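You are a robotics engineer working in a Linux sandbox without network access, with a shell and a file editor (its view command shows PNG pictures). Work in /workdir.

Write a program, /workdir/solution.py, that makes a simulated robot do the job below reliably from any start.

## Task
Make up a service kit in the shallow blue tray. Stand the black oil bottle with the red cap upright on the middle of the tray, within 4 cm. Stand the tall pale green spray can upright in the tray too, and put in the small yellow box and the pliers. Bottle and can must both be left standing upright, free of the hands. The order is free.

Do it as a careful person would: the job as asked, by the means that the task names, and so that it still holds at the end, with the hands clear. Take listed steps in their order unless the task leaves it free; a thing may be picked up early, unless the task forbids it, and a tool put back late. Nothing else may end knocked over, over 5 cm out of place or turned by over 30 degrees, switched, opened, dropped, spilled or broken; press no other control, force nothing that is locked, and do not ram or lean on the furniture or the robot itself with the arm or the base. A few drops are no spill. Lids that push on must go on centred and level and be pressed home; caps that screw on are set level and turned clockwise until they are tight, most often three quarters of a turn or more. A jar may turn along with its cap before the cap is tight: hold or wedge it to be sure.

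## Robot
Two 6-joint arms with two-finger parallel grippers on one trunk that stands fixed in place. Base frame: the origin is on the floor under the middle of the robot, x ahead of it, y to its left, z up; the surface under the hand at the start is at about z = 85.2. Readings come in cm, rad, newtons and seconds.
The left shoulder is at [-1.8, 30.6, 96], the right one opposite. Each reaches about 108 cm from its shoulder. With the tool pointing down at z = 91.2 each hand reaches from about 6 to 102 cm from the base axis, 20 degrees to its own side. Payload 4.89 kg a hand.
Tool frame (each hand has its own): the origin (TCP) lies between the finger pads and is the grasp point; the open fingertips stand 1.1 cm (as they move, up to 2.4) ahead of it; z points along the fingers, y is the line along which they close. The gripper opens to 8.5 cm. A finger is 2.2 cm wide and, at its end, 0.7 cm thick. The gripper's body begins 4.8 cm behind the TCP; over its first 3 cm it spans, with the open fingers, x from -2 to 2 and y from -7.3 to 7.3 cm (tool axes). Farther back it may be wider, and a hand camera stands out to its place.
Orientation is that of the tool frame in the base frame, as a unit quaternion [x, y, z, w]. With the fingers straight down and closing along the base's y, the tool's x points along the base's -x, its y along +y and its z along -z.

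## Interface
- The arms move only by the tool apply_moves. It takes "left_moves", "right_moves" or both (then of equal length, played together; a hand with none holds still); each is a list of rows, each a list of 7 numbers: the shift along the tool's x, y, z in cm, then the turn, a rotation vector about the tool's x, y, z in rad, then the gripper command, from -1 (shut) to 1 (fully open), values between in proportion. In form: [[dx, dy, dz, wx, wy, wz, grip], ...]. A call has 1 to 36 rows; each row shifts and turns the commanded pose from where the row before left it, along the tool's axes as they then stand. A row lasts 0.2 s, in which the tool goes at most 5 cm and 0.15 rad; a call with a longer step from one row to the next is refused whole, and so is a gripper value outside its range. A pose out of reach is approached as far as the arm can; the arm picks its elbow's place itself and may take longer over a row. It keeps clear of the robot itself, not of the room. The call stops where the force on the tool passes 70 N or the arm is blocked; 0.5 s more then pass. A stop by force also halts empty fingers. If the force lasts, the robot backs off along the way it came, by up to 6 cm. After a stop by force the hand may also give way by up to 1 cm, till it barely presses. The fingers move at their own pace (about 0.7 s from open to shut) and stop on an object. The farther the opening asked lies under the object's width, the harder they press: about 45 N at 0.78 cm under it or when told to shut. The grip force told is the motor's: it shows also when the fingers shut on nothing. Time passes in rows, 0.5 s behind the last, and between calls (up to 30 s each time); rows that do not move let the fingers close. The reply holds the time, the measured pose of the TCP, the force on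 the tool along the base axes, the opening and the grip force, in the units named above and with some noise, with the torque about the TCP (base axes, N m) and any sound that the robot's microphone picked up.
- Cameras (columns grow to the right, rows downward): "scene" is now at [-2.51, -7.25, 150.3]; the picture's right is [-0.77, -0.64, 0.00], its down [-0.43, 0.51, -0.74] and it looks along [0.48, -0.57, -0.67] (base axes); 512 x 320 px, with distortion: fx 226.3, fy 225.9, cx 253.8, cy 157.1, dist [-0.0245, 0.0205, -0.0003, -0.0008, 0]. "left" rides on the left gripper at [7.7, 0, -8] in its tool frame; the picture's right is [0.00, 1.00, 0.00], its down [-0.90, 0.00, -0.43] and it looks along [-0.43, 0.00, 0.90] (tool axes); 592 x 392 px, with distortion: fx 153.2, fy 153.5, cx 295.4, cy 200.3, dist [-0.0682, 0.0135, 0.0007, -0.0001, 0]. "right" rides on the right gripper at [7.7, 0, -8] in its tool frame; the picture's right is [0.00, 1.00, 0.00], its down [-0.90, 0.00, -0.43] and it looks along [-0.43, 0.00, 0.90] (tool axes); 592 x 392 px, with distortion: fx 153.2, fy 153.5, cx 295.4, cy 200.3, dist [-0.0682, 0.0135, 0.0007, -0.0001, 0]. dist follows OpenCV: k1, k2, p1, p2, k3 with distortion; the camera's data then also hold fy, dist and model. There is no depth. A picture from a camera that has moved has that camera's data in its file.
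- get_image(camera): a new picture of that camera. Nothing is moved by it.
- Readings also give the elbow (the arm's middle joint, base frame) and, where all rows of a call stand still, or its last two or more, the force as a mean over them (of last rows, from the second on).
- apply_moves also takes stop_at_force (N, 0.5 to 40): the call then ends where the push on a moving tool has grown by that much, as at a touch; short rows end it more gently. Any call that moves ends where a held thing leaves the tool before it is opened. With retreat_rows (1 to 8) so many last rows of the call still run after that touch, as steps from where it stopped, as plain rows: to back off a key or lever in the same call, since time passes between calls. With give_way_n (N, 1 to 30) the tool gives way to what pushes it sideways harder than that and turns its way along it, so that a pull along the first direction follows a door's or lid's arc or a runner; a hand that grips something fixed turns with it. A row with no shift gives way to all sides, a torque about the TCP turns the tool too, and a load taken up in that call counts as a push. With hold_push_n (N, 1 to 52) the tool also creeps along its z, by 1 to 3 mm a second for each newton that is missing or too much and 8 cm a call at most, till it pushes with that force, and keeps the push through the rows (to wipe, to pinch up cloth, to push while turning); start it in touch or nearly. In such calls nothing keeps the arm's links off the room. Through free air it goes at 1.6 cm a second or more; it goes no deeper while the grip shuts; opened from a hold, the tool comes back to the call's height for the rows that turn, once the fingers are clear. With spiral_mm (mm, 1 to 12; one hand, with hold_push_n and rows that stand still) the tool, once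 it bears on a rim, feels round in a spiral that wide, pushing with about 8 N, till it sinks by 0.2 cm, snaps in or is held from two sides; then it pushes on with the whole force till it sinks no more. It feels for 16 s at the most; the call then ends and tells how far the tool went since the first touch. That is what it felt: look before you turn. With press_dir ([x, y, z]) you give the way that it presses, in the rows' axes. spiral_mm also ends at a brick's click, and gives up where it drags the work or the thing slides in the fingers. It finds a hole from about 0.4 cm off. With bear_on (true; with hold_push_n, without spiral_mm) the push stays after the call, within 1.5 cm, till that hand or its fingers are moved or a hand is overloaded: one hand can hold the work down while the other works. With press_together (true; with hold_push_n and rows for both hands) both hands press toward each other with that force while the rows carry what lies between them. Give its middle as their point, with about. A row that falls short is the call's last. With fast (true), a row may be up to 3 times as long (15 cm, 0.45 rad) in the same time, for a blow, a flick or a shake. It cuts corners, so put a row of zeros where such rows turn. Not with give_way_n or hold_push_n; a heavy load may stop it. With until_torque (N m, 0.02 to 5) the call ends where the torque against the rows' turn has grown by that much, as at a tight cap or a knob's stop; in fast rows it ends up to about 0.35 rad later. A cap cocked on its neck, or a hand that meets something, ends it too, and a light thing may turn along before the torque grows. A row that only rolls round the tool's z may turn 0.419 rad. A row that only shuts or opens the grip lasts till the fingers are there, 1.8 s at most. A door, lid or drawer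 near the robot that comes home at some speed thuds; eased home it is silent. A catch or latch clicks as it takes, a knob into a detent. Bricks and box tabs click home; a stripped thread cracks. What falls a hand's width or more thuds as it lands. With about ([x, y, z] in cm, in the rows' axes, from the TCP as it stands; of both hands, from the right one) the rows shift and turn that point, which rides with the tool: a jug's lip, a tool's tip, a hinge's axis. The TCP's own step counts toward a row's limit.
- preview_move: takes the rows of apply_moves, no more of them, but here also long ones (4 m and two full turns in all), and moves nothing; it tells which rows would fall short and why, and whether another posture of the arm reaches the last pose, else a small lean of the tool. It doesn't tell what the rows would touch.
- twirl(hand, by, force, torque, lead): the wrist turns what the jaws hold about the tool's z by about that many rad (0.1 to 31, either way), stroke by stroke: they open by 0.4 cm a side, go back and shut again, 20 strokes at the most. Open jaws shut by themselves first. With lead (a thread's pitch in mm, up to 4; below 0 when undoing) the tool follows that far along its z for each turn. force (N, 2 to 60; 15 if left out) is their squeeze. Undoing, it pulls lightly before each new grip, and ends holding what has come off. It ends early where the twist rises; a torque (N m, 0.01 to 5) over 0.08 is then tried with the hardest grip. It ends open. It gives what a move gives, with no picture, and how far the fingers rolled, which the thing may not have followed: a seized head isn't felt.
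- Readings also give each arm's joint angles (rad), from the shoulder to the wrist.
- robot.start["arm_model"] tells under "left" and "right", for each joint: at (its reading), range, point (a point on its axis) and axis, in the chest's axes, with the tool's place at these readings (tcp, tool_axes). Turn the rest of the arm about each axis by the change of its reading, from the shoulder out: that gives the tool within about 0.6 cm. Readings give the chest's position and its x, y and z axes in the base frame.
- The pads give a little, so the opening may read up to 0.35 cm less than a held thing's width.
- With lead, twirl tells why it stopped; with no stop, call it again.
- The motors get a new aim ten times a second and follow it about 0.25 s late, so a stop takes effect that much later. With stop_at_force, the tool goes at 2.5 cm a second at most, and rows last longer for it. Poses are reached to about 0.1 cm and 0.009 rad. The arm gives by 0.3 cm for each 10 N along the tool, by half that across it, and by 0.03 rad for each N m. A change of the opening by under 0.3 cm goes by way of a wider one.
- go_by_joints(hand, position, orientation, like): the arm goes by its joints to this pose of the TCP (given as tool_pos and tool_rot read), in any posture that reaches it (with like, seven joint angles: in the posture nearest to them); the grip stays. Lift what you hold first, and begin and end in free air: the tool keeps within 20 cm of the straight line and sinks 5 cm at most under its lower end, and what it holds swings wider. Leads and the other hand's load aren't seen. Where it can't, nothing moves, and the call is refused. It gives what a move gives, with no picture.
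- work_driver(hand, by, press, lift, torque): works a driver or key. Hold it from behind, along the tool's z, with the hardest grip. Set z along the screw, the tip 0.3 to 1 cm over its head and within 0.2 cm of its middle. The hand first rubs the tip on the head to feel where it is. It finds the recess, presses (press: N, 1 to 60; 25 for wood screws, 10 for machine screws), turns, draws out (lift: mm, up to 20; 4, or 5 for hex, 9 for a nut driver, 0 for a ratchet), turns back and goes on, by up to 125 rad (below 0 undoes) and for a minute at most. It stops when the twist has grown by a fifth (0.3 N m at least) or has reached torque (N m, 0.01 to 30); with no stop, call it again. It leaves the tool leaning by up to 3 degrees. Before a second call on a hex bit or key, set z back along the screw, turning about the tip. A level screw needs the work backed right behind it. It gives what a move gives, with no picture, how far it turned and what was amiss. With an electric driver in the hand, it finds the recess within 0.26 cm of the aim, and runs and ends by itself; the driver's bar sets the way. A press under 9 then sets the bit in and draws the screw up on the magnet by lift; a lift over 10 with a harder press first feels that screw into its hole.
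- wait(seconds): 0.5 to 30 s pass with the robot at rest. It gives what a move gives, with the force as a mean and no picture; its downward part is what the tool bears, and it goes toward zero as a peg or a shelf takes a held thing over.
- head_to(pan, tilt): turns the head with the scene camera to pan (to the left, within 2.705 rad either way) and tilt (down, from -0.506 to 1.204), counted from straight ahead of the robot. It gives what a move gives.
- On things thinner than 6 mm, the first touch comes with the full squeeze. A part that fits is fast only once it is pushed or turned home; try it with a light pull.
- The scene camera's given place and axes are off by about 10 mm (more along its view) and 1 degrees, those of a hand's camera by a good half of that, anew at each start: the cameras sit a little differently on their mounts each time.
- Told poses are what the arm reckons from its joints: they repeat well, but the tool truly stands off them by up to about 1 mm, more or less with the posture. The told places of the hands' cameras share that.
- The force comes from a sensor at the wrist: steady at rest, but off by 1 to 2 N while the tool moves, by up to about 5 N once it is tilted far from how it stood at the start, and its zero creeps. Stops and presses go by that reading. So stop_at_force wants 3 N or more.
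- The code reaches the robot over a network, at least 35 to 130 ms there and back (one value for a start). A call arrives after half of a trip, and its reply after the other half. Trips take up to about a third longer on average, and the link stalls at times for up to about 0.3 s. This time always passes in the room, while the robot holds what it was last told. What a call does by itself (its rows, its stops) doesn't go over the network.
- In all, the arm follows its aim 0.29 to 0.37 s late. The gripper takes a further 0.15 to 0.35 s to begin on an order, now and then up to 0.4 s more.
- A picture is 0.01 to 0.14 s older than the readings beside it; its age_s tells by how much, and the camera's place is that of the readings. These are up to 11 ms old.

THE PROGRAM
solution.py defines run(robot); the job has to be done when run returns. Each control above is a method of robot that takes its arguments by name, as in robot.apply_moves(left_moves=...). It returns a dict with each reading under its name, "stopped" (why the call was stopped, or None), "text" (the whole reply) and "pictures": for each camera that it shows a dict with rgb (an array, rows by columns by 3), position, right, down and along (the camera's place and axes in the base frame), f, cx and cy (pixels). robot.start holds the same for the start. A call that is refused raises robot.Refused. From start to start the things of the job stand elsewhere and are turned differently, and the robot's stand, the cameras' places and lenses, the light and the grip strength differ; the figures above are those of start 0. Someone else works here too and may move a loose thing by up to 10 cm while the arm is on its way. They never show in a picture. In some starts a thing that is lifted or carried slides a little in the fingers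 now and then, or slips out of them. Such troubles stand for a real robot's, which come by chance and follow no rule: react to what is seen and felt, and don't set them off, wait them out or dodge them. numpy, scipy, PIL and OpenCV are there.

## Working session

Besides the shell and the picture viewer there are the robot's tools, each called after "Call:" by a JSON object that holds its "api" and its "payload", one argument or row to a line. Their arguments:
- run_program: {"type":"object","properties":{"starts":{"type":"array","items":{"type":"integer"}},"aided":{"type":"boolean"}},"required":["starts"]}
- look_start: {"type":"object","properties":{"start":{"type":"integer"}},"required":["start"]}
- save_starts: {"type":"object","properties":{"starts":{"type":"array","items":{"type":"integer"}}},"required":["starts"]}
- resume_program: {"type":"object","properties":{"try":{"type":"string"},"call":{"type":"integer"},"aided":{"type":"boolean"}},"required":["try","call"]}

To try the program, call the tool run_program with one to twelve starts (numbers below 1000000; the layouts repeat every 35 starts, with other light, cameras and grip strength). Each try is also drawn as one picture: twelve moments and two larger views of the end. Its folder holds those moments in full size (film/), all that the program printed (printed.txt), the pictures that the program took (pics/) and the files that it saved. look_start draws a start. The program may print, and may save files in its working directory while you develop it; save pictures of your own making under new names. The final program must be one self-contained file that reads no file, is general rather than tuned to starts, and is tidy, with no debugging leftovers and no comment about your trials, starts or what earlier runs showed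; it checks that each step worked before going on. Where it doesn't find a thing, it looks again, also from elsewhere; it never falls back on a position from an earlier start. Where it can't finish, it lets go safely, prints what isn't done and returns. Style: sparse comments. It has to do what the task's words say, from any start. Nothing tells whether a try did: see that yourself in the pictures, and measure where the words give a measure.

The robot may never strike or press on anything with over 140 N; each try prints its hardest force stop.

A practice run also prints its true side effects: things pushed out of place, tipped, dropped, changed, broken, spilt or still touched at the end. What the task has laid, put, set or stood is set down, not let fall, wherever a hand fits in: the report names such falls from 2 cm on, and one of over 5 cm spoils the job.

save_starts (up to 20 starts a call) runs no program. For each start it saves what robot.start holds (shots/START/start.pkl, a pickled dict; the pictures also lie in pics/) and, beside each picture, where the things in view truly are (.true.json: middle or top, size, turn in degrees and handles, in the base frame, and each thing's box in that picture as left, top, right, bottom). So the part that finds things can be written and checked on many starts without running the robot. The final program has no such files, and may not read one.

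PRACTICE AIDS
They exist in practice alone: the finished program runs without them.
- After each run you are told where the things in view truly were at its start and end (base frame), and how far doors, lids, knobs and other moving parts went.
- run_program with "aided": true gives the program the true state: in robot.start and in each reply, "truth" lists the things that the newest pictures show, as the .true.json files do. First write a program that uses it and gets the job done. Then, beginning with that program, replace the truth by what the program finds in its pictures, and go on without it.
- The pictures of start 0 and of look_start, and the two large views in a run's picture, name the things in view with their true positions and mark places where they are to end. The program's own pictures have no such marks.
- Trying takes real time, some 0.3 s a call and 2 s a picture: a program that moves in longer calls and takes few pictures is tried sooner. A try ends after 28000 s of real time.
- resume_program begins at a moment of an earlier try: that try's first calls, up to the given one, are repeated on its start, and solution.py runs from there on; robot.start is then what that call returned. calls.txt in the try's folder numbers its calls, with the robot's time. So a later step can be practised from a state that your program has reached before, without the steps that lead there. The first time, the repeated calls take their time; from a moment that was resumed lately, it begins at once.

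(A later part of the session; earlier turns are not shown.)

View /workdir/v/m.png

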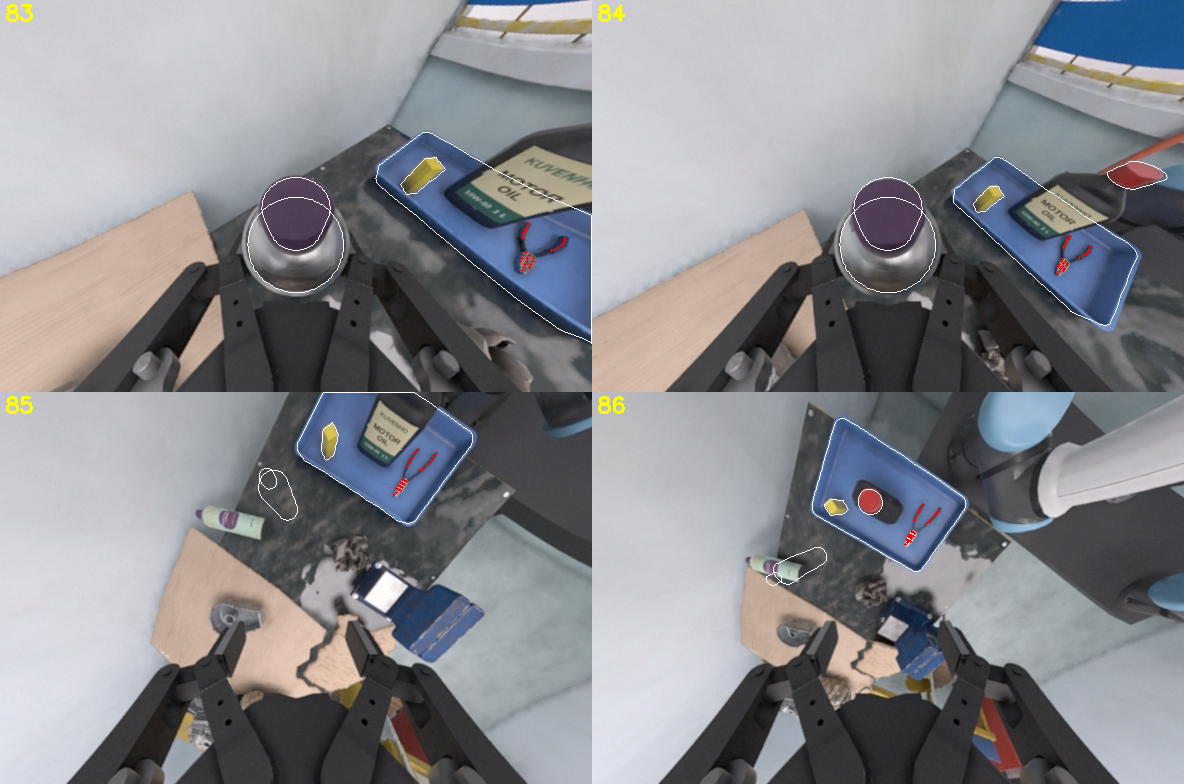

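```bash
cd /workdir && wc -l src/*.py && cat src/a_head.py src/b_arm.py src/c_camera.py
```

```text
   91 src/a_head.py
  125 src/b_arm.py
  184 src/c_camera.py
  253 src/d_find.py
   70 src/d_map.py
  192 src/e_room.py
  212 src/f_plan.py
  446 src/g_job.py
 1573 total
"""Make up a service kit: oil bottle, spray can, yellow box and pliers go into the blue tray.

Lengths are in cm, angles in rad, in the robot's base frame. A thing's own frame has its origin
in the middle of its foot and z up.
"""
import copy
import itertools
import re
from collections import namedtuple

import cv2
import numpy as np
from scipy import ndimage, optimize
from scipy.spatial.transform import Rotation

BENCH = 85.2
TRAY_FLOOR = BENCH + 0.4
FULL_OPEN = 8.5
UP = np.array([0.0, 0.0, 1.0])
HANDS = ("left", "right")

Pose = namedtuple("Pose", "p R")


def unit(v):
    v = np.asarray(v, float)
    return v / (np.linalg.norm(v, axis=-1, keepdims=True) + 1e-12)


def turn(vector):
    vector = np.asarray(vector, float)
    return Rotation.from_rotvec(vector.reshape(-1, 3)).as_matrix().reshape(vector.shape[:-1] + (3, 3))


def turn_z(angle):
    return turn(np.multiply.outer(angle, UP))


def turn_between(R0, R1):
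    return Rotation.from_matrix(R1 @ R0.T).as_rotvec()


def heading(R):
    return np.arctan2(R[1, 0] - R[0, 1], R[0, 0] + R[1, 1])


def wrap(angle, period=2 * np.pi):
    return (angle + period / 2) % period - period / 2


def apply(pose, points):
    return pose.p[..., None, :] + points @ np.swapaxes(pose.R, -1, -2)


def compose(a, b):
    return Pose(a.p + (a.R @ b.p[..., None])[..., 0], a.R @ b.R)


def invert(pose):
    R = np.swapaxes(pose.R, -1, -2)
    return Pose(-(R @ pose.p[..., None])[..., 0], R)


def shifted(pose, by):
    return Pose(pose.p + by, pose.R)


def nth(poses, index):
    return Pose(poses.p[index], poses.R[index])


def stack(poses):
    return Pose(np.array([q.p for q in poses]), np.array([q.R for q in poses]))


def join(paths):
    return Pose(np.concatenate([q.p for q in paths]), np.concatenate([q.R for q in paths]))


def standing(x, y, yaw=0.0, z=BENCH):
    return Pose(np.array([x, y, z], float), turn_z(yaw))


def tool_axes(yaw, lean=0.0):
    """Fingers down with the camera toward yaw, then leaning about the line along which they close."""
    return turn_z(yaw) @ np.diag([1.0, -1.0, -1.0]) @ turn([0.0, lean, 0.0])


def lean_of(R):
    return np.arccos(np.clip(R[..., 2, 2], -1, 1))


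# ---------------------------------------------------------------- the robot's shape

class Arm:
    """Closed-form kinematics in the elbow-up posture, and the links as balls."""

    UPPER, FORE, SIDE, LINK, TOOL = 42.5, 39.2, 13.4, 10.0, 24.2
    LOW = np.array([-2.85, -1.55, 0.22, -1.05, 0.45, -2.93])
    HIGH = np.array([2.85, 1.85, 2.80, 4.65, 2.70, 2.93])
    RADII = np.repeat([9.3, 8.0, 6.4, 5.6, 5.2], [5, 2, 8, 3, 3])

    def __init__(self, hand, start):
        model = start["arm_model"][hand]
        self.base = np.add(model["point"][0], start["chest position"])
        self.mirror = np.array([1.0, -1.0 if hand == "left" else 1.0, 1.0])

    def shoulder(self, angles):
        return self.base + 13.8 * np.c_[-np.sin(angles), np.cos(angles), 0 * angles] * self.mirror

    def raised(self, tool, rise):
        """The pose that much higher, drawn in toward the shoulder if it would be out of reach."""
        inward = unit((self.base - tool.p + self.TOOL * tool.R[:, 2]) * [1, 1, 0])
        options = Pose(tool.p + rise * (UP + np.outer(np.arange(0, 1.3, 0.1), inward)), np.tile(tool.R, (13, 1, 1)))
        return nth(options, np.argmax(self.solve(options)[0][:, 2] > self.LOW[2] + 0.05))

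    def solve(self, tool):
        """Joint angles, whether they are within reach, and the middles of the links' balls."""
        x, z = tool.R[..., 0] * self.mirror, tool.R[..., 2] * self.mirror
        wrist = (tool.p - self.base) * self.mirror - self.TOOL * z
        radius = np.hypot(wrist[..., 0], wrist[..., 1])
        q1 = np.arctan2(wrist[..., 1], wrist[..., 0]) - np.arcsin(self.SIDE / np.maximum(radius, self.SIDE))
        out = np.stack([np.cos(q1), np.sin(q1), 0 * q1], -1)
        side = np.cross(UP, out)

        def along(angle):
            return np.sin(angle)[..., None] * out + np.cos(angle)[..., None] * UP

        q5 = np.arccos(np.clip((z * side).sum(-1), -1, 1))
        pitch = np.arctan2((z * out).sum(-1), z[..., 2]) % (2 * np.pi) - np.pi / 2
        link = along(pitch)
        far, high = ((wrist - self.LINK * link) * out).sum(-1), (wrist - self.LINK * link)[..., 2]
        bend = (far ** 2 + high ** 2 - self.UPPER ** 2 - self.FORE ** 2) / (2 * self.UPPER * self.FORE)
        q3 = np.arccos(np.clip(bend, -1, 1))
        q2 = np.arctan2(far, high) - np.arctan2(self.FORE * np.sin(q3), self.UPPER + self.FORE * np.cos(q3))
        q6 = np.arctan2((np.cross(-link, x) * z).sum(-1), (-link * x).sum(-1))
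        q = np.stack([q1, q2, q3, q2 + q3 + np.pi / 2 - pitch, q5, q6], -1)
        ok = (radius > self.SIDE + 3) & np.all((q > self.LOW) & (q < self.HIGH), -1)

        upper, fore = self.UPPER * along(q2), self.FORE * along(q2 + q3)
        balls = [13.8 * side + t * upper for t in np.linspace(0, 1, 5)]
        balls += [upper + 0.7 * side, upper + 0.7 * side + 0.12 * fore]
        balls += [upper + 0.7 * side + t * fore for t in np.linspace(0.25, 1, 8)]
        balls += [upper + fore + s * side for s in (5.0, 9.5, 13.4)]
        balls += [wrist - 5 * link, wrist, wrist - 2 * z]
        return q, ok, self.base + np.stack(balls, -2) * self.mirror


def finger_reach(opening):
    return np.sqrt(5.7 ** 2 - (opening / 2 - 0.6) ** 2) - 3.3


FINGER_BALLS = 12


def hand_balls(opening, camera):
    """Rows of x, y, z, radius in the tool frame; the pads come first."""
    half, tip = opening / 2, finger_reach(opening)
    balls = [(x, s * (half + 0.5), tip - back, 0.62) for back in (0.62, 1.7, 2.8) for s in (-1, 1) for x in (-0.5, 0.5)]
    for s in (-1, 1):
        knuckle, top = np.array([s * (half + 2.1), tip - 5.3]), np.array([s * 6.1, -6.2 - 0.27 * opening])
        balls += [(0, s * (half + 0.9), tip - 4.3, 1.3), (0, *knuckle, 1.4), (0, *(knuckle + top) / 2, 1.4), (0, *top, 1.5)]
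        balls += [(x, s * y, z, r) for x in (-0.8, 0.8) for y, z, r in ((1.1, -6.05, 1.25), (0.6 * half + 0.9, tip - 6.4, 1.2))]
    balls += [(0, 0, -11.6, 4.4), (0, 0, -15.5, 4.5), (0, 0, -19.5, 4.5), (0, 2, -9, 2.4), (0, -2, -9, 2.4), (-4, 0, -10.3, 2.4)]
    balls += [(*(camera + [0.5, 0, -1.1]), 2.1), (*(camera * [0.6, 0.6, 1] + [0, 0, -2.6]), 1.4)]
    return np.array(balls, float)


# ---------------------------------------------------------------- the things' shapes

def ring(half_x, half_y, corner, z, n=24):
    a = (np.arange(n) + 0.5) * 2 * np.pi / n
    return np.c_[np.sign(np.cos(a)) * (half_x - corner) + corner * np.cos(a),
                 np.sign(np.sin(a)) * (half_y - corner) + corner * np.sin(a), np.full(n, z)]


def drum(radius, low, high):
    return np.concatenate([ring(radius, radius, radius, z) for z in (low, high)])


# blocks: middle x, half length, half width, corner radius, bottom, top
BLOCKS = {
    "bottle": [(0, 5.9, 2.95, 1.2, 0, 16.2), (0, 4.6, 2.6, 1.5, 16, 17.9), (0, 3.0, 2.0, 1.5, 17.5, 19.4), (0, 2, 2, 2, 19, 22.6)],
    "can": [(0, 3.3, 3.3, 3.3, 0, 19.2), (0, 2.5, 2.5, 2.5, 19, 20.6), (0, 1.5, 1.5, 1.5, 20, 23.7)],
    "box": [(0, 1.3, 1.5, 0, 0, 8.5)],
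    "pliers": [(-6.3, 4.2, 3.1, 1.0, 0, 1.2), (1.1, 3.4, 1.1, 1.0, 0, 1.2)],
}
BALLS = {
    "bottle": [(x, 0, z, 3.0) for x in (-3, 0, 3) for z in (3, 6.5, 10, 13.5)] + [(0, 0, 17, 2.8), (0, 0, 21, 2)]
    + [(x, y, 0.8, 0.8) for x in (-5, 0, 5) for y in (-2.1, 2.1)],
    "can": [(0, 0, z, 3.3) for z in (3.3, 6.5, 9.7, 12.9, 16.1)] + [(0, 0, 21.7, 2)]
    + [(*p, 0.8) for p in ring(2.5, 2.5, 2.5, 0.8, 8)],
    "box": [(0, 0, z, 1.8) for z in (1.8, 4.2, 6.8)] + [(x, y, 0.5, 0.5) for x in (-0.9, 0.9) for y in (-1.1, 1.1)],
    "pliers": [(x, y, 0.6, 0.6) for x, y in ((-9.9, 3), (-8.3, 3), (-6.6, 2.7), (-4.8, 2.1), (-8.4, -1.9), (-6.3, -1.8), (-4, -1.7),
                                             (-2.3, 0), (0, 0.5), (0, -0.5), (2, 0), (3.9, 0))],
}
BALLS = {name: np.array(rows, float) for name, rows in BALLS.items()}
TRAY_HALF, TRAY_HEIGHT, TRAY_CORNER = (20.0, 12.5), 3.8, 2.8


def outline_distance(x, y, half_x, half_y, corner):
    dx, dy = np.abs(x) - half_x + corner, np.abs(y) - half_y + corner
    return np.hypot(np.maximum(dx, 0), np.maximum(dy, 0)) + np.minimum(np.maximum(dx, dy), 0) - corner


def prism_distance(across, upward):
    return np.hypot(np.maximum(across, 0), np.maximum(upward, 0)) + np.minimum(np.maximum(across, upward), 0)


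def distance_to(name, pose, points):
    x, y, z = np.moveaxis((points - pose.p) @ pose.R, -1, 0)
    if name == "tray":
        return prism_distance(np.abs(outline_distance(x, y, *TRAY_HALF, TRAY_CORNER) + 0.9) - 0.9, z - TRAY_HEIGHT)
    return np.min([prism_distance(outline_distance(x - mid, y, hx, hy, corner), np.maximum(low - z, z - high))
                   for mid, hx, hy, corner, low, high in BLOCKS[name]], 0)


# ---------------------------------------------------------------- cameras

class Camera:
    """A camera's told place on its hand, and the correction found for it."""

    def __init__(self, picture, tool=None):
        self.fix = np.zeros(6)
        self.calibrated, self.gains = False, []
        self.mount = None if tool is None else compose(invert(tool), told_pose(picture))
        self.matrix = np.array([[picture["f"], 0, picture["cx"]], [0, picture["fy"], picture["cy"]], [0, 0, 1.0]])
        self.dist = np.array(picture["dist"], float)
        rows, columns = picture["rgb"].shape[:2]
        self.rays = self.unproject(np.dstack(np.meshgrid(np.arange(columns), np.arange(rows))))

    def unproject(self, pixels):
        pixels = np.asarray(pixels, float)
        flat = cv2.undistortPointsIter(pixels.reshape(-1, 1, 2), self.matrix, self.dist, None, None, (3, 40, 1e-7))
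        return np.concatenate([flat.reshape(pixels.shape), np.ones(pixels.shape[:-1] + (1,))], -1)

    def project(self, local):
        depth = np.maximum(local[..., 2], 0.05 * np.linalg.norm(local, axis=-1) + 1e-6)
        x, y = local[..., 0] / depth, local[..., 1] / depth
        k1, k2, p1, p2, k3 = self.dist
        r2 = x * x + y * y
        k = 1 + r2 * (k1 + r2 * (k2 + r2 * k3))
        u, v = x * k + 2 * p1 * x * y + p2 * (r2 + 2 * x * x), y * k + p1 * (r2 + 2 * y * y) + 2 * p2 * x * y
        return np.clip(np.stack([u, v], -1) * np.diag(self.matrix)[:2] + self.matrix[:2, 2], -9999, 9999)

    def correction(self, fix=None):
        fix = self.fix if fix is None else fix
        return Pose(fix[:3], turn(fix[3:]))


def told_pose(picture):
    R = np.array([picture["right"], picture["down"], picture["along"]], float).T
    return Pose(np.array(picture["position"], float), Rotation.from_matrix(R).as_matrix())


def white_gains(image):
    """The gains that take out the colour cast that the dark greys show."""
    top, low = image.max(2), image.min(2)
    dark = (top < 60) & (top < 1.4 * low + 4)
    grey = np.median(image[dark], 0) + 2 if dark.sum() > 500 else np.ones(3)
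    return np.float32(np.clip(grey.mean() / grey, 0.85, 1.18))


def colour_masks(r, g, b):
    return {
        "blue": (b - r > 0.27) & (g - r > 0.25 * (b - r)) & (g - r < 0.62 * (b - r)) & (b - r < 1.0) & (b > np.log(80)),
        "red": (r - g > 0.3) & (np.abs(g - b) < 0.3 * (r - g)) & (r > np.log(np.where(r - g > 0.65, 50, 90))),
        "yellow": (g - b > 0.4) & (np.abs(r - g) < 0.22 * (g - b)) & (g > np.log(55)),
        "green": (g - r > 0.04) & (g - b > 0.05) & (g - r < 0.35) & (g > np.log(85)),
        "purple": (r - g > 0.13) & (b - g > 0.15) & (np.abs(r - b) < 0.3) & (b > np.log(45)),
    }


class View:
    def __init__(self, camera, picture, opening=None):
        self.camera, self.opening = camera, opening
        self.rgb = np.ascontiguousarray(picture["rgb"])
        self.told = told_pose(picture)
        image = cv2.GaussianBlur(self.rgb.astype(np.float32), (0, 0), 0.7)
        if not camera.calibrated:
            camera.gains.append(white_gains(image))
        self.logs = np.log(image * np.median(camera.gains, 0) + 10)
        self.masks = colour_masks(*np.moveaxis(self.logs, 2, 0))
        self.update()

    def update(self):
        self.pose = compose(self.told, self.camera.correction())
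        self.free = np.ones(self.rgb.shape[:2], bool)
        if self.camera.mount is not None:
            self.tool = compose(self.told, invert(self.camera.mount))
            balls = hand_balls(self.opening, self.camera.mount.p)[:-2]
            self.free = ~self.covered(apply(self.tool, balls[:, :3]), balls[:, 3] + (0.2 if self.camera.calibrated else 0.8))
        self.inner = cv2.erode(self.free.view(np.uint8), np.ones((5, 5)), borderValue=0) > 0
        self.patches = {colour: cv2.connectedComponentsWithStats(np.uint8(mask & self.free), ltype=cv2.CV_16U)[1:]
                        for colour, mask in self.masks.items()}

    def local(self, points):
        return (points - self.pose.p) @ self.pose.R

    def project(self, points):
        return self.camera.project(self.local(points))

    def on_level(self, pixels, z):
        rays = self.camera.unproject(pixels) @ self.pose.R.T
        return self.pose.p + rays * ((z - self.pose.p[2]) / np.minimum(rays[..., 2], -1e-3))[..., None]

    def covered(self, points, radii):
        """The pixels that show any of these balls."""
        rays, mask = unit(self.camera.rays[::2, ::2]), False
        for middle, radius in zip(self.local(points), radii):
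            far = np.linalg.norm(middle)
            if far > radius:
                mask = mask | (rays @ middle > np.sqrt(far ** 2 - radius ** 2))
        return cv2.resize(np.uint8(mask), self.rgb.shape[1::-1], interpolation=cv2.INTER_NEAREST) > 0

    def sample(self, image, points):
        """The image's values at these points, and whether they are in sight."""
        at = np.atleast_3d(self.project(points).reshape(points.shape[0], -1, 2)).astype(np.float32)
        values = cv2.remap(image, at, None, cv2.INTER_LINEAR, borderMode=cv2.BORDER_REPLICATE)
        seen = cv2.remap(self.free.view(np.uint8), at, None, cv2.INTER_NEAREST) > 0
        return values.reshape(points.shape[:-1] + image.shape[2:]), seen.reshape(points.shape[:-1])

    def silhouette(self, points):
        """The pixels within the convex outline of these points."""
        mask = np.zeros(self.rgb.shape[:2], np.uint8)
        local = self.local(points)
        local = local[local[:, 2] > 0.15 * np.linalg.norm(local, axis=1)]
        if len(local) > 2:
            hull = cv2.convexHull(np.float32(local[:, :2] / local[:, 2:]))[:, 0]
            edge = np.linspace(hull, np.roll(hull, -1, 0), 8, axis=1).reshape(-1, 2)
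            cv2.fillPoly(mask, [np.int32(self.camera.project(np.c_[edge, np.ones(len(edge))]) * 8)], 1, shift=3)
        return mask > 0


def level_grid(middle, half, step, z):
    a = np.arange(-half, half, step)
    return np.stack(np.meshgrid(middle[0] + a, middle[1] + a, [z], indexing="ij"), -1)[:, :, 0]


def log_grey(view):
    return np.log(cv2.GaussianBlur(view.rgb.astype(np.float32).mean(2), (0, 0), 0.6) + 12)


def matched_pixels(views, middle, step=0.25):
    """Corners matched between each pair of views, after laying the views onto the bench."""
    grid = level_grid(middle, 50, step, BENCH + 0.5)
    flat = []
    for view in views:
        image, seen = view.sample(log_grey(view), grid)
        image = np.uint8(np.clip(128 + 150 * (image - cv2.GaussianBlur(image, (0, 0), 6)), 0, 255))
        steep = unit(view.pose.p - grid)[..., 2] > 0.5
        flat.append((image, cv2.erode(np.uint8(seen & steep), np.ones((21, 21)))))
    flow = dict(winSize=(21, 21), maxLevel=2, criteria=(3, 30, 0.01))
    for i, j in itertools.combinations(range(len(views)), 2):
        (a, free_a), (b, free_b) = flat[i], flat[j]
        corners = cv2.goodFeaturesToTrack(a, 150, 0.01, 9, mask=free_a & free_b, blockSize=9)
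        if corners is None:
            continue
        there, found, _ = cv2.calcOpticalFlowPyrLK(a, b, corners, None, **flow)
        back, _, _ = cv2.calcOpticalFlowPyrLK(b, a, there, None, **flow)
        good = (found[:, 0] > 0) & (np.linalg.norm(back - corners, axis=2)[:, 0] < 0.4)
        for k in np.flatnonzero(good):
            patches = [cv2.getRectSubPix(image, (17, 17), tuple(map(float, at[k, 0]))) for image, at in ((a, corners), (b, there))]
            good[k] = cv2.matchTemplate(*patches, cv2.TM_CCOEFF_NORMED)[0, 0] > 0.8
        if good.sum() > 3:
            yield i, j, *(views[n].local(grid[0, 0] + np.c_[at[good, 0, ::-1] * step, np.zeros(good.sum())])
                          for n, at in ((i, corners), (j, there)))


def calibrate(camera, views, middle):
    """Finds how the camera truly sits on the hand, from views with the hand turned in different ways."""
    for _ in range(3):
        pairs = list(matched_pixels(views, middle))
        if sum(len(pair[2]) for pair in pairs) < 50:
            return

        def on_bench(fix):
            """For each match: how far apart its two rays meet the bench, and how that would change with its height."""
            poses = [compose(view.told, camera.correction(fix)) for view in views]
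            apart, slant = [], []
            for i, j, a, b in pairs:
                a, b = a @ poses[i].R.T, b @ poses[j].R.T
                a, b = a / a[:, 2:], b / b[:, 2:]
                apart.append(poses[i].p - poses[j].p + a * (BENCH + 0.1 - poses[i].p[2]) - b * (BENCH + 0.1 - poses[j].p[2]))
                slant.append(a - b)
            return np.concatenate(apart), np.concatenate(slant)

        slant = on_bench(camera.fix)[1]
        along = unit(slant) / np.hypot(0.12, 0.25 * np.linalg.norm(slant, axis=1, keepdims=True))
        across = np.cross(UP, unit(slant)) / 0.12

        def misses(fix):
            apart = on_bench(fix)[0]
            return np.r_[fix / np.repeat([0.6, 0.01], 3), (apart * along).sum(1), (apart * across).sum(1)]

        for scale in (4.0, 1.0):
            camera.fix = optimize.least_squares(misses, camera.fix, loss="cauchy", f_scale=scale, x_scale="jac").x
        camera.calibrated = True
        for view in views:
            view.update()
```

```bash
cd /workdir && cat src/d_find.py src/d_map.py
```

```text
# ---------------------------------------------------------------- finding things

def dense(outline, n=4):
    return np.linspace(outline, np.roll(outline, -1, 0), n, endpoint=False, axis=1).reshape(-1, outline.shape[-1])


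# the convex, coloured parts by which a thing is known
PARTS = {
    "tray": [("blue", np.r_[dense(ring(*TRAY_HALF, TRAY_CORNER, TRAY_HEIGHT - 0.2)), dense(ring(19.2, 11.7, 2.4, 0.1))])],
    "bottle": [("red", drum(1.97, 20.4, 22.6))],
    "can": [("purple", drum(1.33, 21.4, 23.4)), ("green", drum(3.15, 0.3, 18.7))],
    "box": [("yellow", np.array(list(itertools.product((-1.3, 1.3), (-1.5, 1.5), (0, 8.5)))))],
}
CAN_TOP = np.r_[drum(3.2, 18.3, 19.0), drum(1.4, 21.0, 23.6)]
UPRIGHT = standing(0, 0, z=0)
LYING = {name: Pose(height * UP, turn([np.pi / 2, 0, 0])) for name, height in (("bottle", 2.9), ("can", 3.25), ("box", 1.45))}
SLACK = {"tray": 0.5, "bottle": 0.2, "can": 0.2, "box": 0.2}

Sighting = namedtuple("Sighting", "pose score")


def patch_at(view, colour, points):
    """The colour patch that lies where these points show, and the pixels that they should fill."""
    labels, stats, _ = view.patches[colour]
    shape = view.silhouette(points) & view.free
    overlap = np.bincount(labels[shape], minlength=len(stats))
    mine = overlap > 0.3 * np.minimum(stats[:, 4], shape.sum())
    mine[0] = False
    return mine[labels], shape


def edge_rays(view, patch):
    """Rays to the patch's convex edge, without the stretches where the hand or the picture's border cuts it."""
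    contours = cv2.findContours(patch.view(np.uint8), cv2.RETR_EXTERNAL, cv2.CHAIN_APPROX_NONE)[0]
    if not contours:
        return np.zeros((0, 3))
    x, y = np.concatenate(contours)[:, 0].T
    rays = unit(view.camera.rays[y, x])
    on_edge = (outside_by(rays, rays) > -2.0 / view.camera.matrix[0, 0]) & view.inner[y, x]
    return rays[on_edge][::max(1, on_edge.sum() // 50)]


def outside_by(rays, points):
    """The angle by which each ray passes outside the points' convex outline."""
    ahead = points[:, 2] > 0.15 * np.linalg.norm(points, axis=1)
    points = points[ahead] if ahead.sum() > 5 else points
    flat = np.c_[points[:, :2] / np.maximum(points[:, 2:], 0.1 * np.linalg.norm(points, axis=1, keepdims=True)), np.ones(len(points))]
    hull = flat[cv2.convexHull(np.float32(flat[:, :2]), returnPoints=False)[:, 0]]
    return (rays @ unit(np.cross(np.roll(hull, -1, 0), hull)).T).max(1)


def agreement(name, pose, view, combine=np.mean):
    """How well the picture shows the thing at this pose, and what share of it is in sight."""
    scores, shares = [], []
    for colour, points in PARTS[name]:
        points = apply(pose, points)
        patch, shape = patch_at(view, colour, points)
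        if colour == "green":
            shape &= patch | ~(view.silhouette(apply(pose, CAN_TOP)) | view.masks["purple"])
        if shape.sum() > 12:
            scores.append((patch & shape).sum() / (patch | shape).sum())
        shares.append(view.sample(view.logs, points)[1].mean() * (shape.sum() > 12))
    return (combine(scores) if scores else 0.0), np.mean(shares)


def edge_match(name, pose, view):
    """The share of the patch's edge that lies on the thing's outline."""
    colour, points = PARTS[name][0]
    points = apply(pose, points)
    rays, local = edge_rays(view, patch_at(view, colour, points)[0]), view.local(points)
    misses = np.abs(outside_by(rays, local) - 0.005) * np.linalg.norm(local.mean(0))
    return (misses < 0.7).sum() / max(len(rays), 15)


def displacement(name, one, other):
    """How far the thing's outline has moved between two poses."""
    points = PARTS[name][-1][1]
    return np.linalg.norm(apply(one, points)[:, None] - apply(other, points), axis=-1).min(1).max()


ON_LEVEL, ANY_WAY = np.eye(6)[[0, 1, 5]], np.eye(6)


def fit(name, pose, views, rounds=2, ways=ON_LEVEL, about=None, trust=0.02):
    """Moves the thing in these ways (rows of shift and turn) till its outlines lie on the patches' edges."""
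    for scale in SLACK[name] * np.array([6.0, 2.0, 1.0])[-rounds:]:
        edges = [(view, points, edge_rays(view, patch_at(view, colour, apply(pose, points))[0]))
                 for view in views for colour, points in PARTS[name]]
        edges = [edge for edge in edges if len(edge[2]) > 5]
        middle = apply(pose, PARTS[name][0][1]).mean(0) if about is None else about

        def moved(by):
            by = by[1:] @ ways
            R = turn(by[3:] / 10)
            return Pose(middle + by[:3] + R @ (pose.p - middle), R @ pose.R)

        def misses(by):
            out, there, blur = [trust * by[1:], 0.3 * by[:1]], moved(by), 0.005 + 0.005 * by[0]
            for view, points, rays in edges:
                local = view.local(apply(there, points))
                out.append((outside_by(rays, local) - blur) * np.linalg.norm(local.mean(0)))
            return np.concatenate(out)

        pose = moved(optimize.least_squares(misses, np.zeros(1 + len(ways)), loss="cauchy", f_scale=scale,
                                            jac=slopes(misses), max_nfev=12, ftol=1e-3).x)
    return pose


def slopes(function, step=0.02):
    return lambda x: (np.array([function(x + d) for d in step * np.eye(len(x))]) - function(x)).T / step


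def guesses(name, view, rest, level):
    """A pose for each patch that has about the size of one of the thing's parts."""
    for colour, points in PARTS[name]:
        middle = apply(rest, points).mean(0)
        _, stats, centres = view.patches[colour]
        for area, centre in zip(stats[1:, 4], centres[1:]):
            if area < 10:
                continue
            spot = view.on_level(centre, level(BENCH * UP) + middle[2])
            if np.linalg.norm(spot - view.pose.p) > 160:
                continue
            options = []
            for yaw in np.arange(12) * np.pi / 6:
                pose = compose(standing(*(spot - turn_z(yaw) @ middle)[:2], yaw, level(spot)), rest)
                shape = view.silhouette(apply(pose, points)) & view.free
                if not 0.2 < area / (shape.sum() + 1) < 2.2:
                    break
                options.append((agreement(name, pose, view)[0], yaw, pose))
                if rest is UPRIGHT and (name in ("bottle", "can") or yaw > 2.5):
                    break
            if options:
                yield max(options)[2]


def sightings(name, view, level, where, lying=False):
    for rest in (UPRIGHT, LYING[name]) if lying and name in LYING else (UPRIGHT,):
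        for pose in guesses(name, view, rest, level):
            if where(pose.p):
                pose = fit(name, pose, [view], rounds=3)
                score, share = agreement(name, pose, view)
                if score > 0.4 and share > 0.3 and where(pose.p):
                    yield Sighting(pose, score)


def locate(name, views, level, where, lying=False):
    """The pose that the views agree on best, or None."""
    found = [s.pose for view in views for s in sightings(name, view, level, where, lying)]
    if not found:
        return None
    table = np.array([[agreement(name, pose, view) for view in views] for pose in found])
    best = np.argmax(((table[..., 0] ** 2 - 0.1) * table[..., 1]).sum(1))
    backers = [view for view, (score, share) in zip(views, table[best]) if score > 0.3 and share > 0.2]
    pose = fit(name, found[best], backers)
    scores = np.array([agreement(name, pose, view) for view in views])
    return Sighting(turned_bottle(pose, views) if name == "bottle" else pose, (scores[:, 0] * scores[:, 1]).sum())


def turned_bottle(pose, views):
    """Turns the bottle about its cap till its pale labels and black sides are where the pictures show them."""
    pairs = []
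    for side, half, low, high in ((1, 4.5, 2.5, 11.3), (-1, 4.7, 6.2, 15.3)):
        edges = [(x, z, 0, out) for x in np.linspace(-3.6, 3.6, 5) for z, out in ((low, -1.0), (high, 1.0))]
        edges += [(s * half, z, s * 0.5, 0) for s in (-1, 1) for z in np.linspace(low + 1, high - 1, 4)]
        pairs += [[(x - dx, side * 2.7, z - dz), (x + dx, side * 2.7, z + dz), (0, side, 0)] for x, z, dx, dz in edges]
    on, off, normals = np.array(pairs).transpose(1, 0, 2)
    black = np.array([(s * x, y, z) for s in (-1, 1) for x, z in ((4.9, 15), (3.8, 17)) for y in (-1.7, 0, 1.7)])
    cap = apply(pose, np.array([[0, 0, 21.5]]))[0]
    spins = turn_z(np.arange(120) * np.pi / 60)
    poses = Pose(cap + spins @ (pose.p - cap), spins @ pose.R)
    on, off, black, normals = apply(poses, on), apply(poses, off), apply(poses, black), normals @ np.swapaxes(poses.R, 1, 2)
    total = np.zeros(len(spins))
    for view in views:
        (pale, seen), (dark, seen_too), (body, seen_body) = (view.sample(view.logs, points) for points in (on, off, black))
        facing = np.clip((unit(view.pose.p - on) * normals).sum(-1) * 5, 0, 1) * seen * seen_too
        total += (facing * np.clip(pale[..., 0] - dark[..., 0], -0.3, 0.8)).sum(1)
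        total -= (seen_body * np.clip(body.max(-1) - np.log(70), 0, 0.4)).sum(1)
    return nth(poses, np.argmax(ndimage.gaussian_filter1d(total, 1.0, mode="wrap")))


SLEEVES = [np.array([[-4.8, 2.1], [-5.7, 2.45], [-6.6, 2.7], [-7.5, 2.9], [-8.4, 3.05], [-9.2, 3.05], [-10, 2.95]]),
           np.c_[np.linspace(-3.8, -8.5, 7), np.linspace(-1.7, -1.9, 7)]]
HEAD = np.array([(x, y) for x in (-0.6, 0.3, 1.2, 2.1) for y in (-0.6, 0, 0.6)] + [(3, 0), (3.8, 0)])
HEAD_FLANKS = np.array([(x, y) for x in (-0.6, 0.7, 2, 3.3) for y in (-1.7, 1.7)] + [(5.2, 0), (-2, 0)])
OVERTURNED = Pose(1.2 * UP, turn([np.pi, 0, 0]))


def stencils(spread):
    """For each sleeve and the head: the map to look in, points on it and points beside it."""
    out = []
    for sleeve, angle in zip(SLEEVES, (-spread / 2, spread / 2)):
        R = turn_z(angle)[:2, :2]
        out.append((0, sleeve @ R.T, np.r_[sleeve + [0, 1.2], sleeve - [0, 1.2]] @ R.T))
    return out + [(1, HEAD, HEAD_FLANKS)]


def pliers_maps(views, grid, in_tray):
    """How much each cell stands out from its ground like a blue sleeve and like the steel head."""
    maps = []
    for view in views:
        logs, seen = view.sample(view.logs, grid)
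        blue, light = logs[..., 2] - logs[..., 0], logs.mean(-1)
        blue, light = (a - cv2.medianBlur(np.uint8(np.clip(a * 60 + shift, 0, 255)), 17) / 60 + shift / 60
                       for a, shift in ((blue, 100), (light, -100)))
        pair = np.clip(np.where(in_tray, [-light, -blue], [blue, light]) / 0.35, 0, 1)
        maps.append(np.ma.masked_array(pair, [~seen | (unit(view.pose.p - grid)[..., 2] < 0.45)] * 2))
    return np.float32(np.ma.median(np.ma.stack(maps), 0).filled(0))


def locate_pliers(views, level, middle, half, step=0.3):
    grid = level_grid(middle, half + 12, step, BENCH)
    grid[..., 2] = level(grid) + 0.7
    maps = pliers_maps(views, grid, grid[..., 2] > BENCH + 0.9)
    rough = np.array([cv2.GaussianBlur(layer, (0, 0), 0.8) for layer in maps])

    def score(sample, yaw, side, spread):
        R = turn_z(yaw)[:2, :2] * [1, side] / step
        one, other, head = (sample(layer, on @ R.T) - sample(layer, off @ R.T) for layer, on, off in stencils(spread))
        return np.minimum(one, other) + 0.25 * (one + other) + 0.5 * head - 0.2 * abs(spread)

    pad = int(12 / step)
    size = len(grid) - 2 * pad

    def everywhere(layer, offsets):
        return sum(rough[layer, i:i + size, j:j + size] for i, j in pad + np.rint(offsets).astype(int)) / len(offsets)

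    peaks = []
    for yaw, side, spread in itertools.product(np.arange(60) * np.pi / 30, (1, -1), (0, 0.22, 0.44)):
        scores = score(everywhere, yaw, side, spread)
        peaks.append((scores.max(), *(pad + np.array(np.unravel_index(scores.argmax(), scores.shape))), yaw * 20, spread * 10, side))

    def polish(start, side):
        def cost(x):
            return -score(lambda layer, at: ndimage.map_coordinates(maps[layer], (x[:2] + at).T, order=1).mean(),
                          x[2] / 20, side, np.clip(x[3] / 10, 0, 0.56))
        best = optimize.minimize(cost, start, method="Nelder-Mead",
                                 options=dict(initial_simplex=start + np.eye(5, 4), xatol=0.05, fatol=0.002))
        return (-best.fun, *best.x[:3], side)

    value, i, j, yaw, side = max(polish(np.array(peak[1:5]), peak[5]) for peak in sorted(peaks)[-5:])
    spot = grid[0, 0] + [i * step, j * step, 0]
    return Sighting(compose(standing(*spot[:2], yaw / 20, level(spot)), UPRIGHT if side > 0 else OVERTURNED), value)


def slide_of(name, pose, view):
    """How far the held thing shows lower than this pose."""
    drops = np.arange(0, 4.1, 0.25)
    scores = np.array([agreement(name, shifted(pose, -drop * UP), view)[0] for drop in drops])
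    log("slide", name, drops[scores.argmax()], scores.max(), scores[:2].max())
    return drops[scores.argmax()] if scores.max() > max(0.35, scores[:2].max() + 0.04) else 0.0


# ---------------------------------------------------------------- everything else on the bench

BASELINE = 6.0


def stereo_ranges(main, other, rays, focal=150.0, search=80):
    """The range along each of the main view's rays; NaN where the two views don't match."""
    x = unit(other.pose.p - main.pose.p)
    y = unit(np.cross(main.pose.R[:, 2], x))
    R = np.c_[x, y, np.cross(x, y)]
    local = rays @ R
    at = local[..., :2] / local[..., 2:] * focal
    low, high = np.maximum(at.min((0, 1)), -340) - [search, 0], np.minimum(at.max((0, 1)), 340)
    u, v = np.meshgrid(np.arange(low[0], high[0]), np.arange(low[1], high[1]))
    plane = np.dstack([u, v, np.full(u.shape, focal)]) @ R.T
    (a, seen_a), (b, seen_b) = (view.sample(np.uint8(np.clip((view.logs - 2.9) * 95, 0, 255)), view.pose.p + plane)
                                for view in (main, other))
    matcher = cv2.StereoSGBM_create(0, search, 5, P1=600, P2=2400, disp12MaxDiff=1, preFilterCap=31, uniquenessRatio=10,
                                    speckleWindowSize=60, speckleRange=1, mode=cv2.STEREO_SGBM_MODE_HH4)
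    shift = matcher.compute(a, b).astype(np.float32) / 16
    columns = np.clip(np.arange(shift.shape[1]) - np.rint(shift).astype(int), 0, shift.shape[1] - 1)
    shift[~seen_a | ~np.take_along_axis(seen_b, columns, 1) | (shift < 2)] = np.nan
    shift = cv2.remap(shift, np.float32(at - low), None, cv2.INTER_NEAREST, borderValue=np.nan)
    return focal * np.linalg.norm(other.pose.p - main.pose.p) / shift / local[..., 2]


class Clutter:
    """A height map, in 1 cm cells, of what is neither the robot nor a thing of the job."""

    def __init__(self, middle, half=65, top=42):
        self.origin = np.array([middle[0] - half, middle[1] - half, BENCH - 3])
        self.cells = self.origin + np.moveaxis(np.mgrid[:2 * half, :2 * half, :top], 0, -1)
        self.solid, self.empty = np.zeros((2,) + self.cells.shape[:3], np.float32)

    def add(self, station, is_known):
        """Takes in a station's views: cells vote solid just behind the surface seen, and empty before it."""
        main = station[-1]
        rays = unit(main.camera.rays) @ main.pose.R.T
        one, other = (stereo_ranges(main, view, rays) for view in station[:-1])
        ranges = np.where(np.abs(1 / one - 1 / other) < 0.007 / BASELINE, (one + other) / 2, np.nan)
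        valid = np.isfinite(ranges)
        known = np.zeros(ranges.shape, np.float32)
        known[valid] = is_known(main.pose.p + rays[valid] * ranges[valid, None])
        at = np.float32(main.project(self.cells).reshape(len(self.cells), -1, 2))
        ranges, known = (cv2.remap(np.float32(image), at, None, cv2.INTER_NEAREST, borderValue=np.nan).reshape(self.solid.shape)
                         for image in (ranges, known))
        far = np.linalg.norm(self.cells - main.pose.p, axis=-1)
        weight = np.minimum(45 / far, 1.2) ** 2
        self.solid += weight * ((far > ranges - 0.5) & (far < ranges + 2.5) & (known == 0))
        self.empty += weight * (far < ranges - 0.7)

    def settle(self, things_distance):
        solid = (self.solid > 0.9) & (self.solid > self.empty)
        self.bench = self.cells[:, :, 0, :2][ndimage.binary_opening(solid[:, :, 1:5].any(2), np.ones((5, 5)))]
        solid[solid] = things_distance(self.cells[solid]) > 1.5
        solid[:, :, :6] = False
        labels = ndimage.label(solid)[0]
        solid &= np.bincount(labels.ravel())[labels] > 40
        steps = np.arange(solid.shape[2])
        self.heights = ndimage.grey_closing(ndimage.median_filter((solid * steps).max(2), 3), 3)
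        under = (steps <= self.heights[..., None]) & (self.heights > 0)[..., None]
        under[0, 0, 0] = True
        self.field = np.float32(ndimage.distance_transform_edt(~under) - ndimage.distance_transform_edt(under) + under - 0.5)

    def distance(self, points):
        at = points - self.origin
        within = np.clip(at, 0, np.array(self.field.shape) - 1)
        return ndimage.map_coordinates(self.field, np.moveaxis(within, -1, 0), order=1) + np.linalg.norm(at - within, axis=-1)
```

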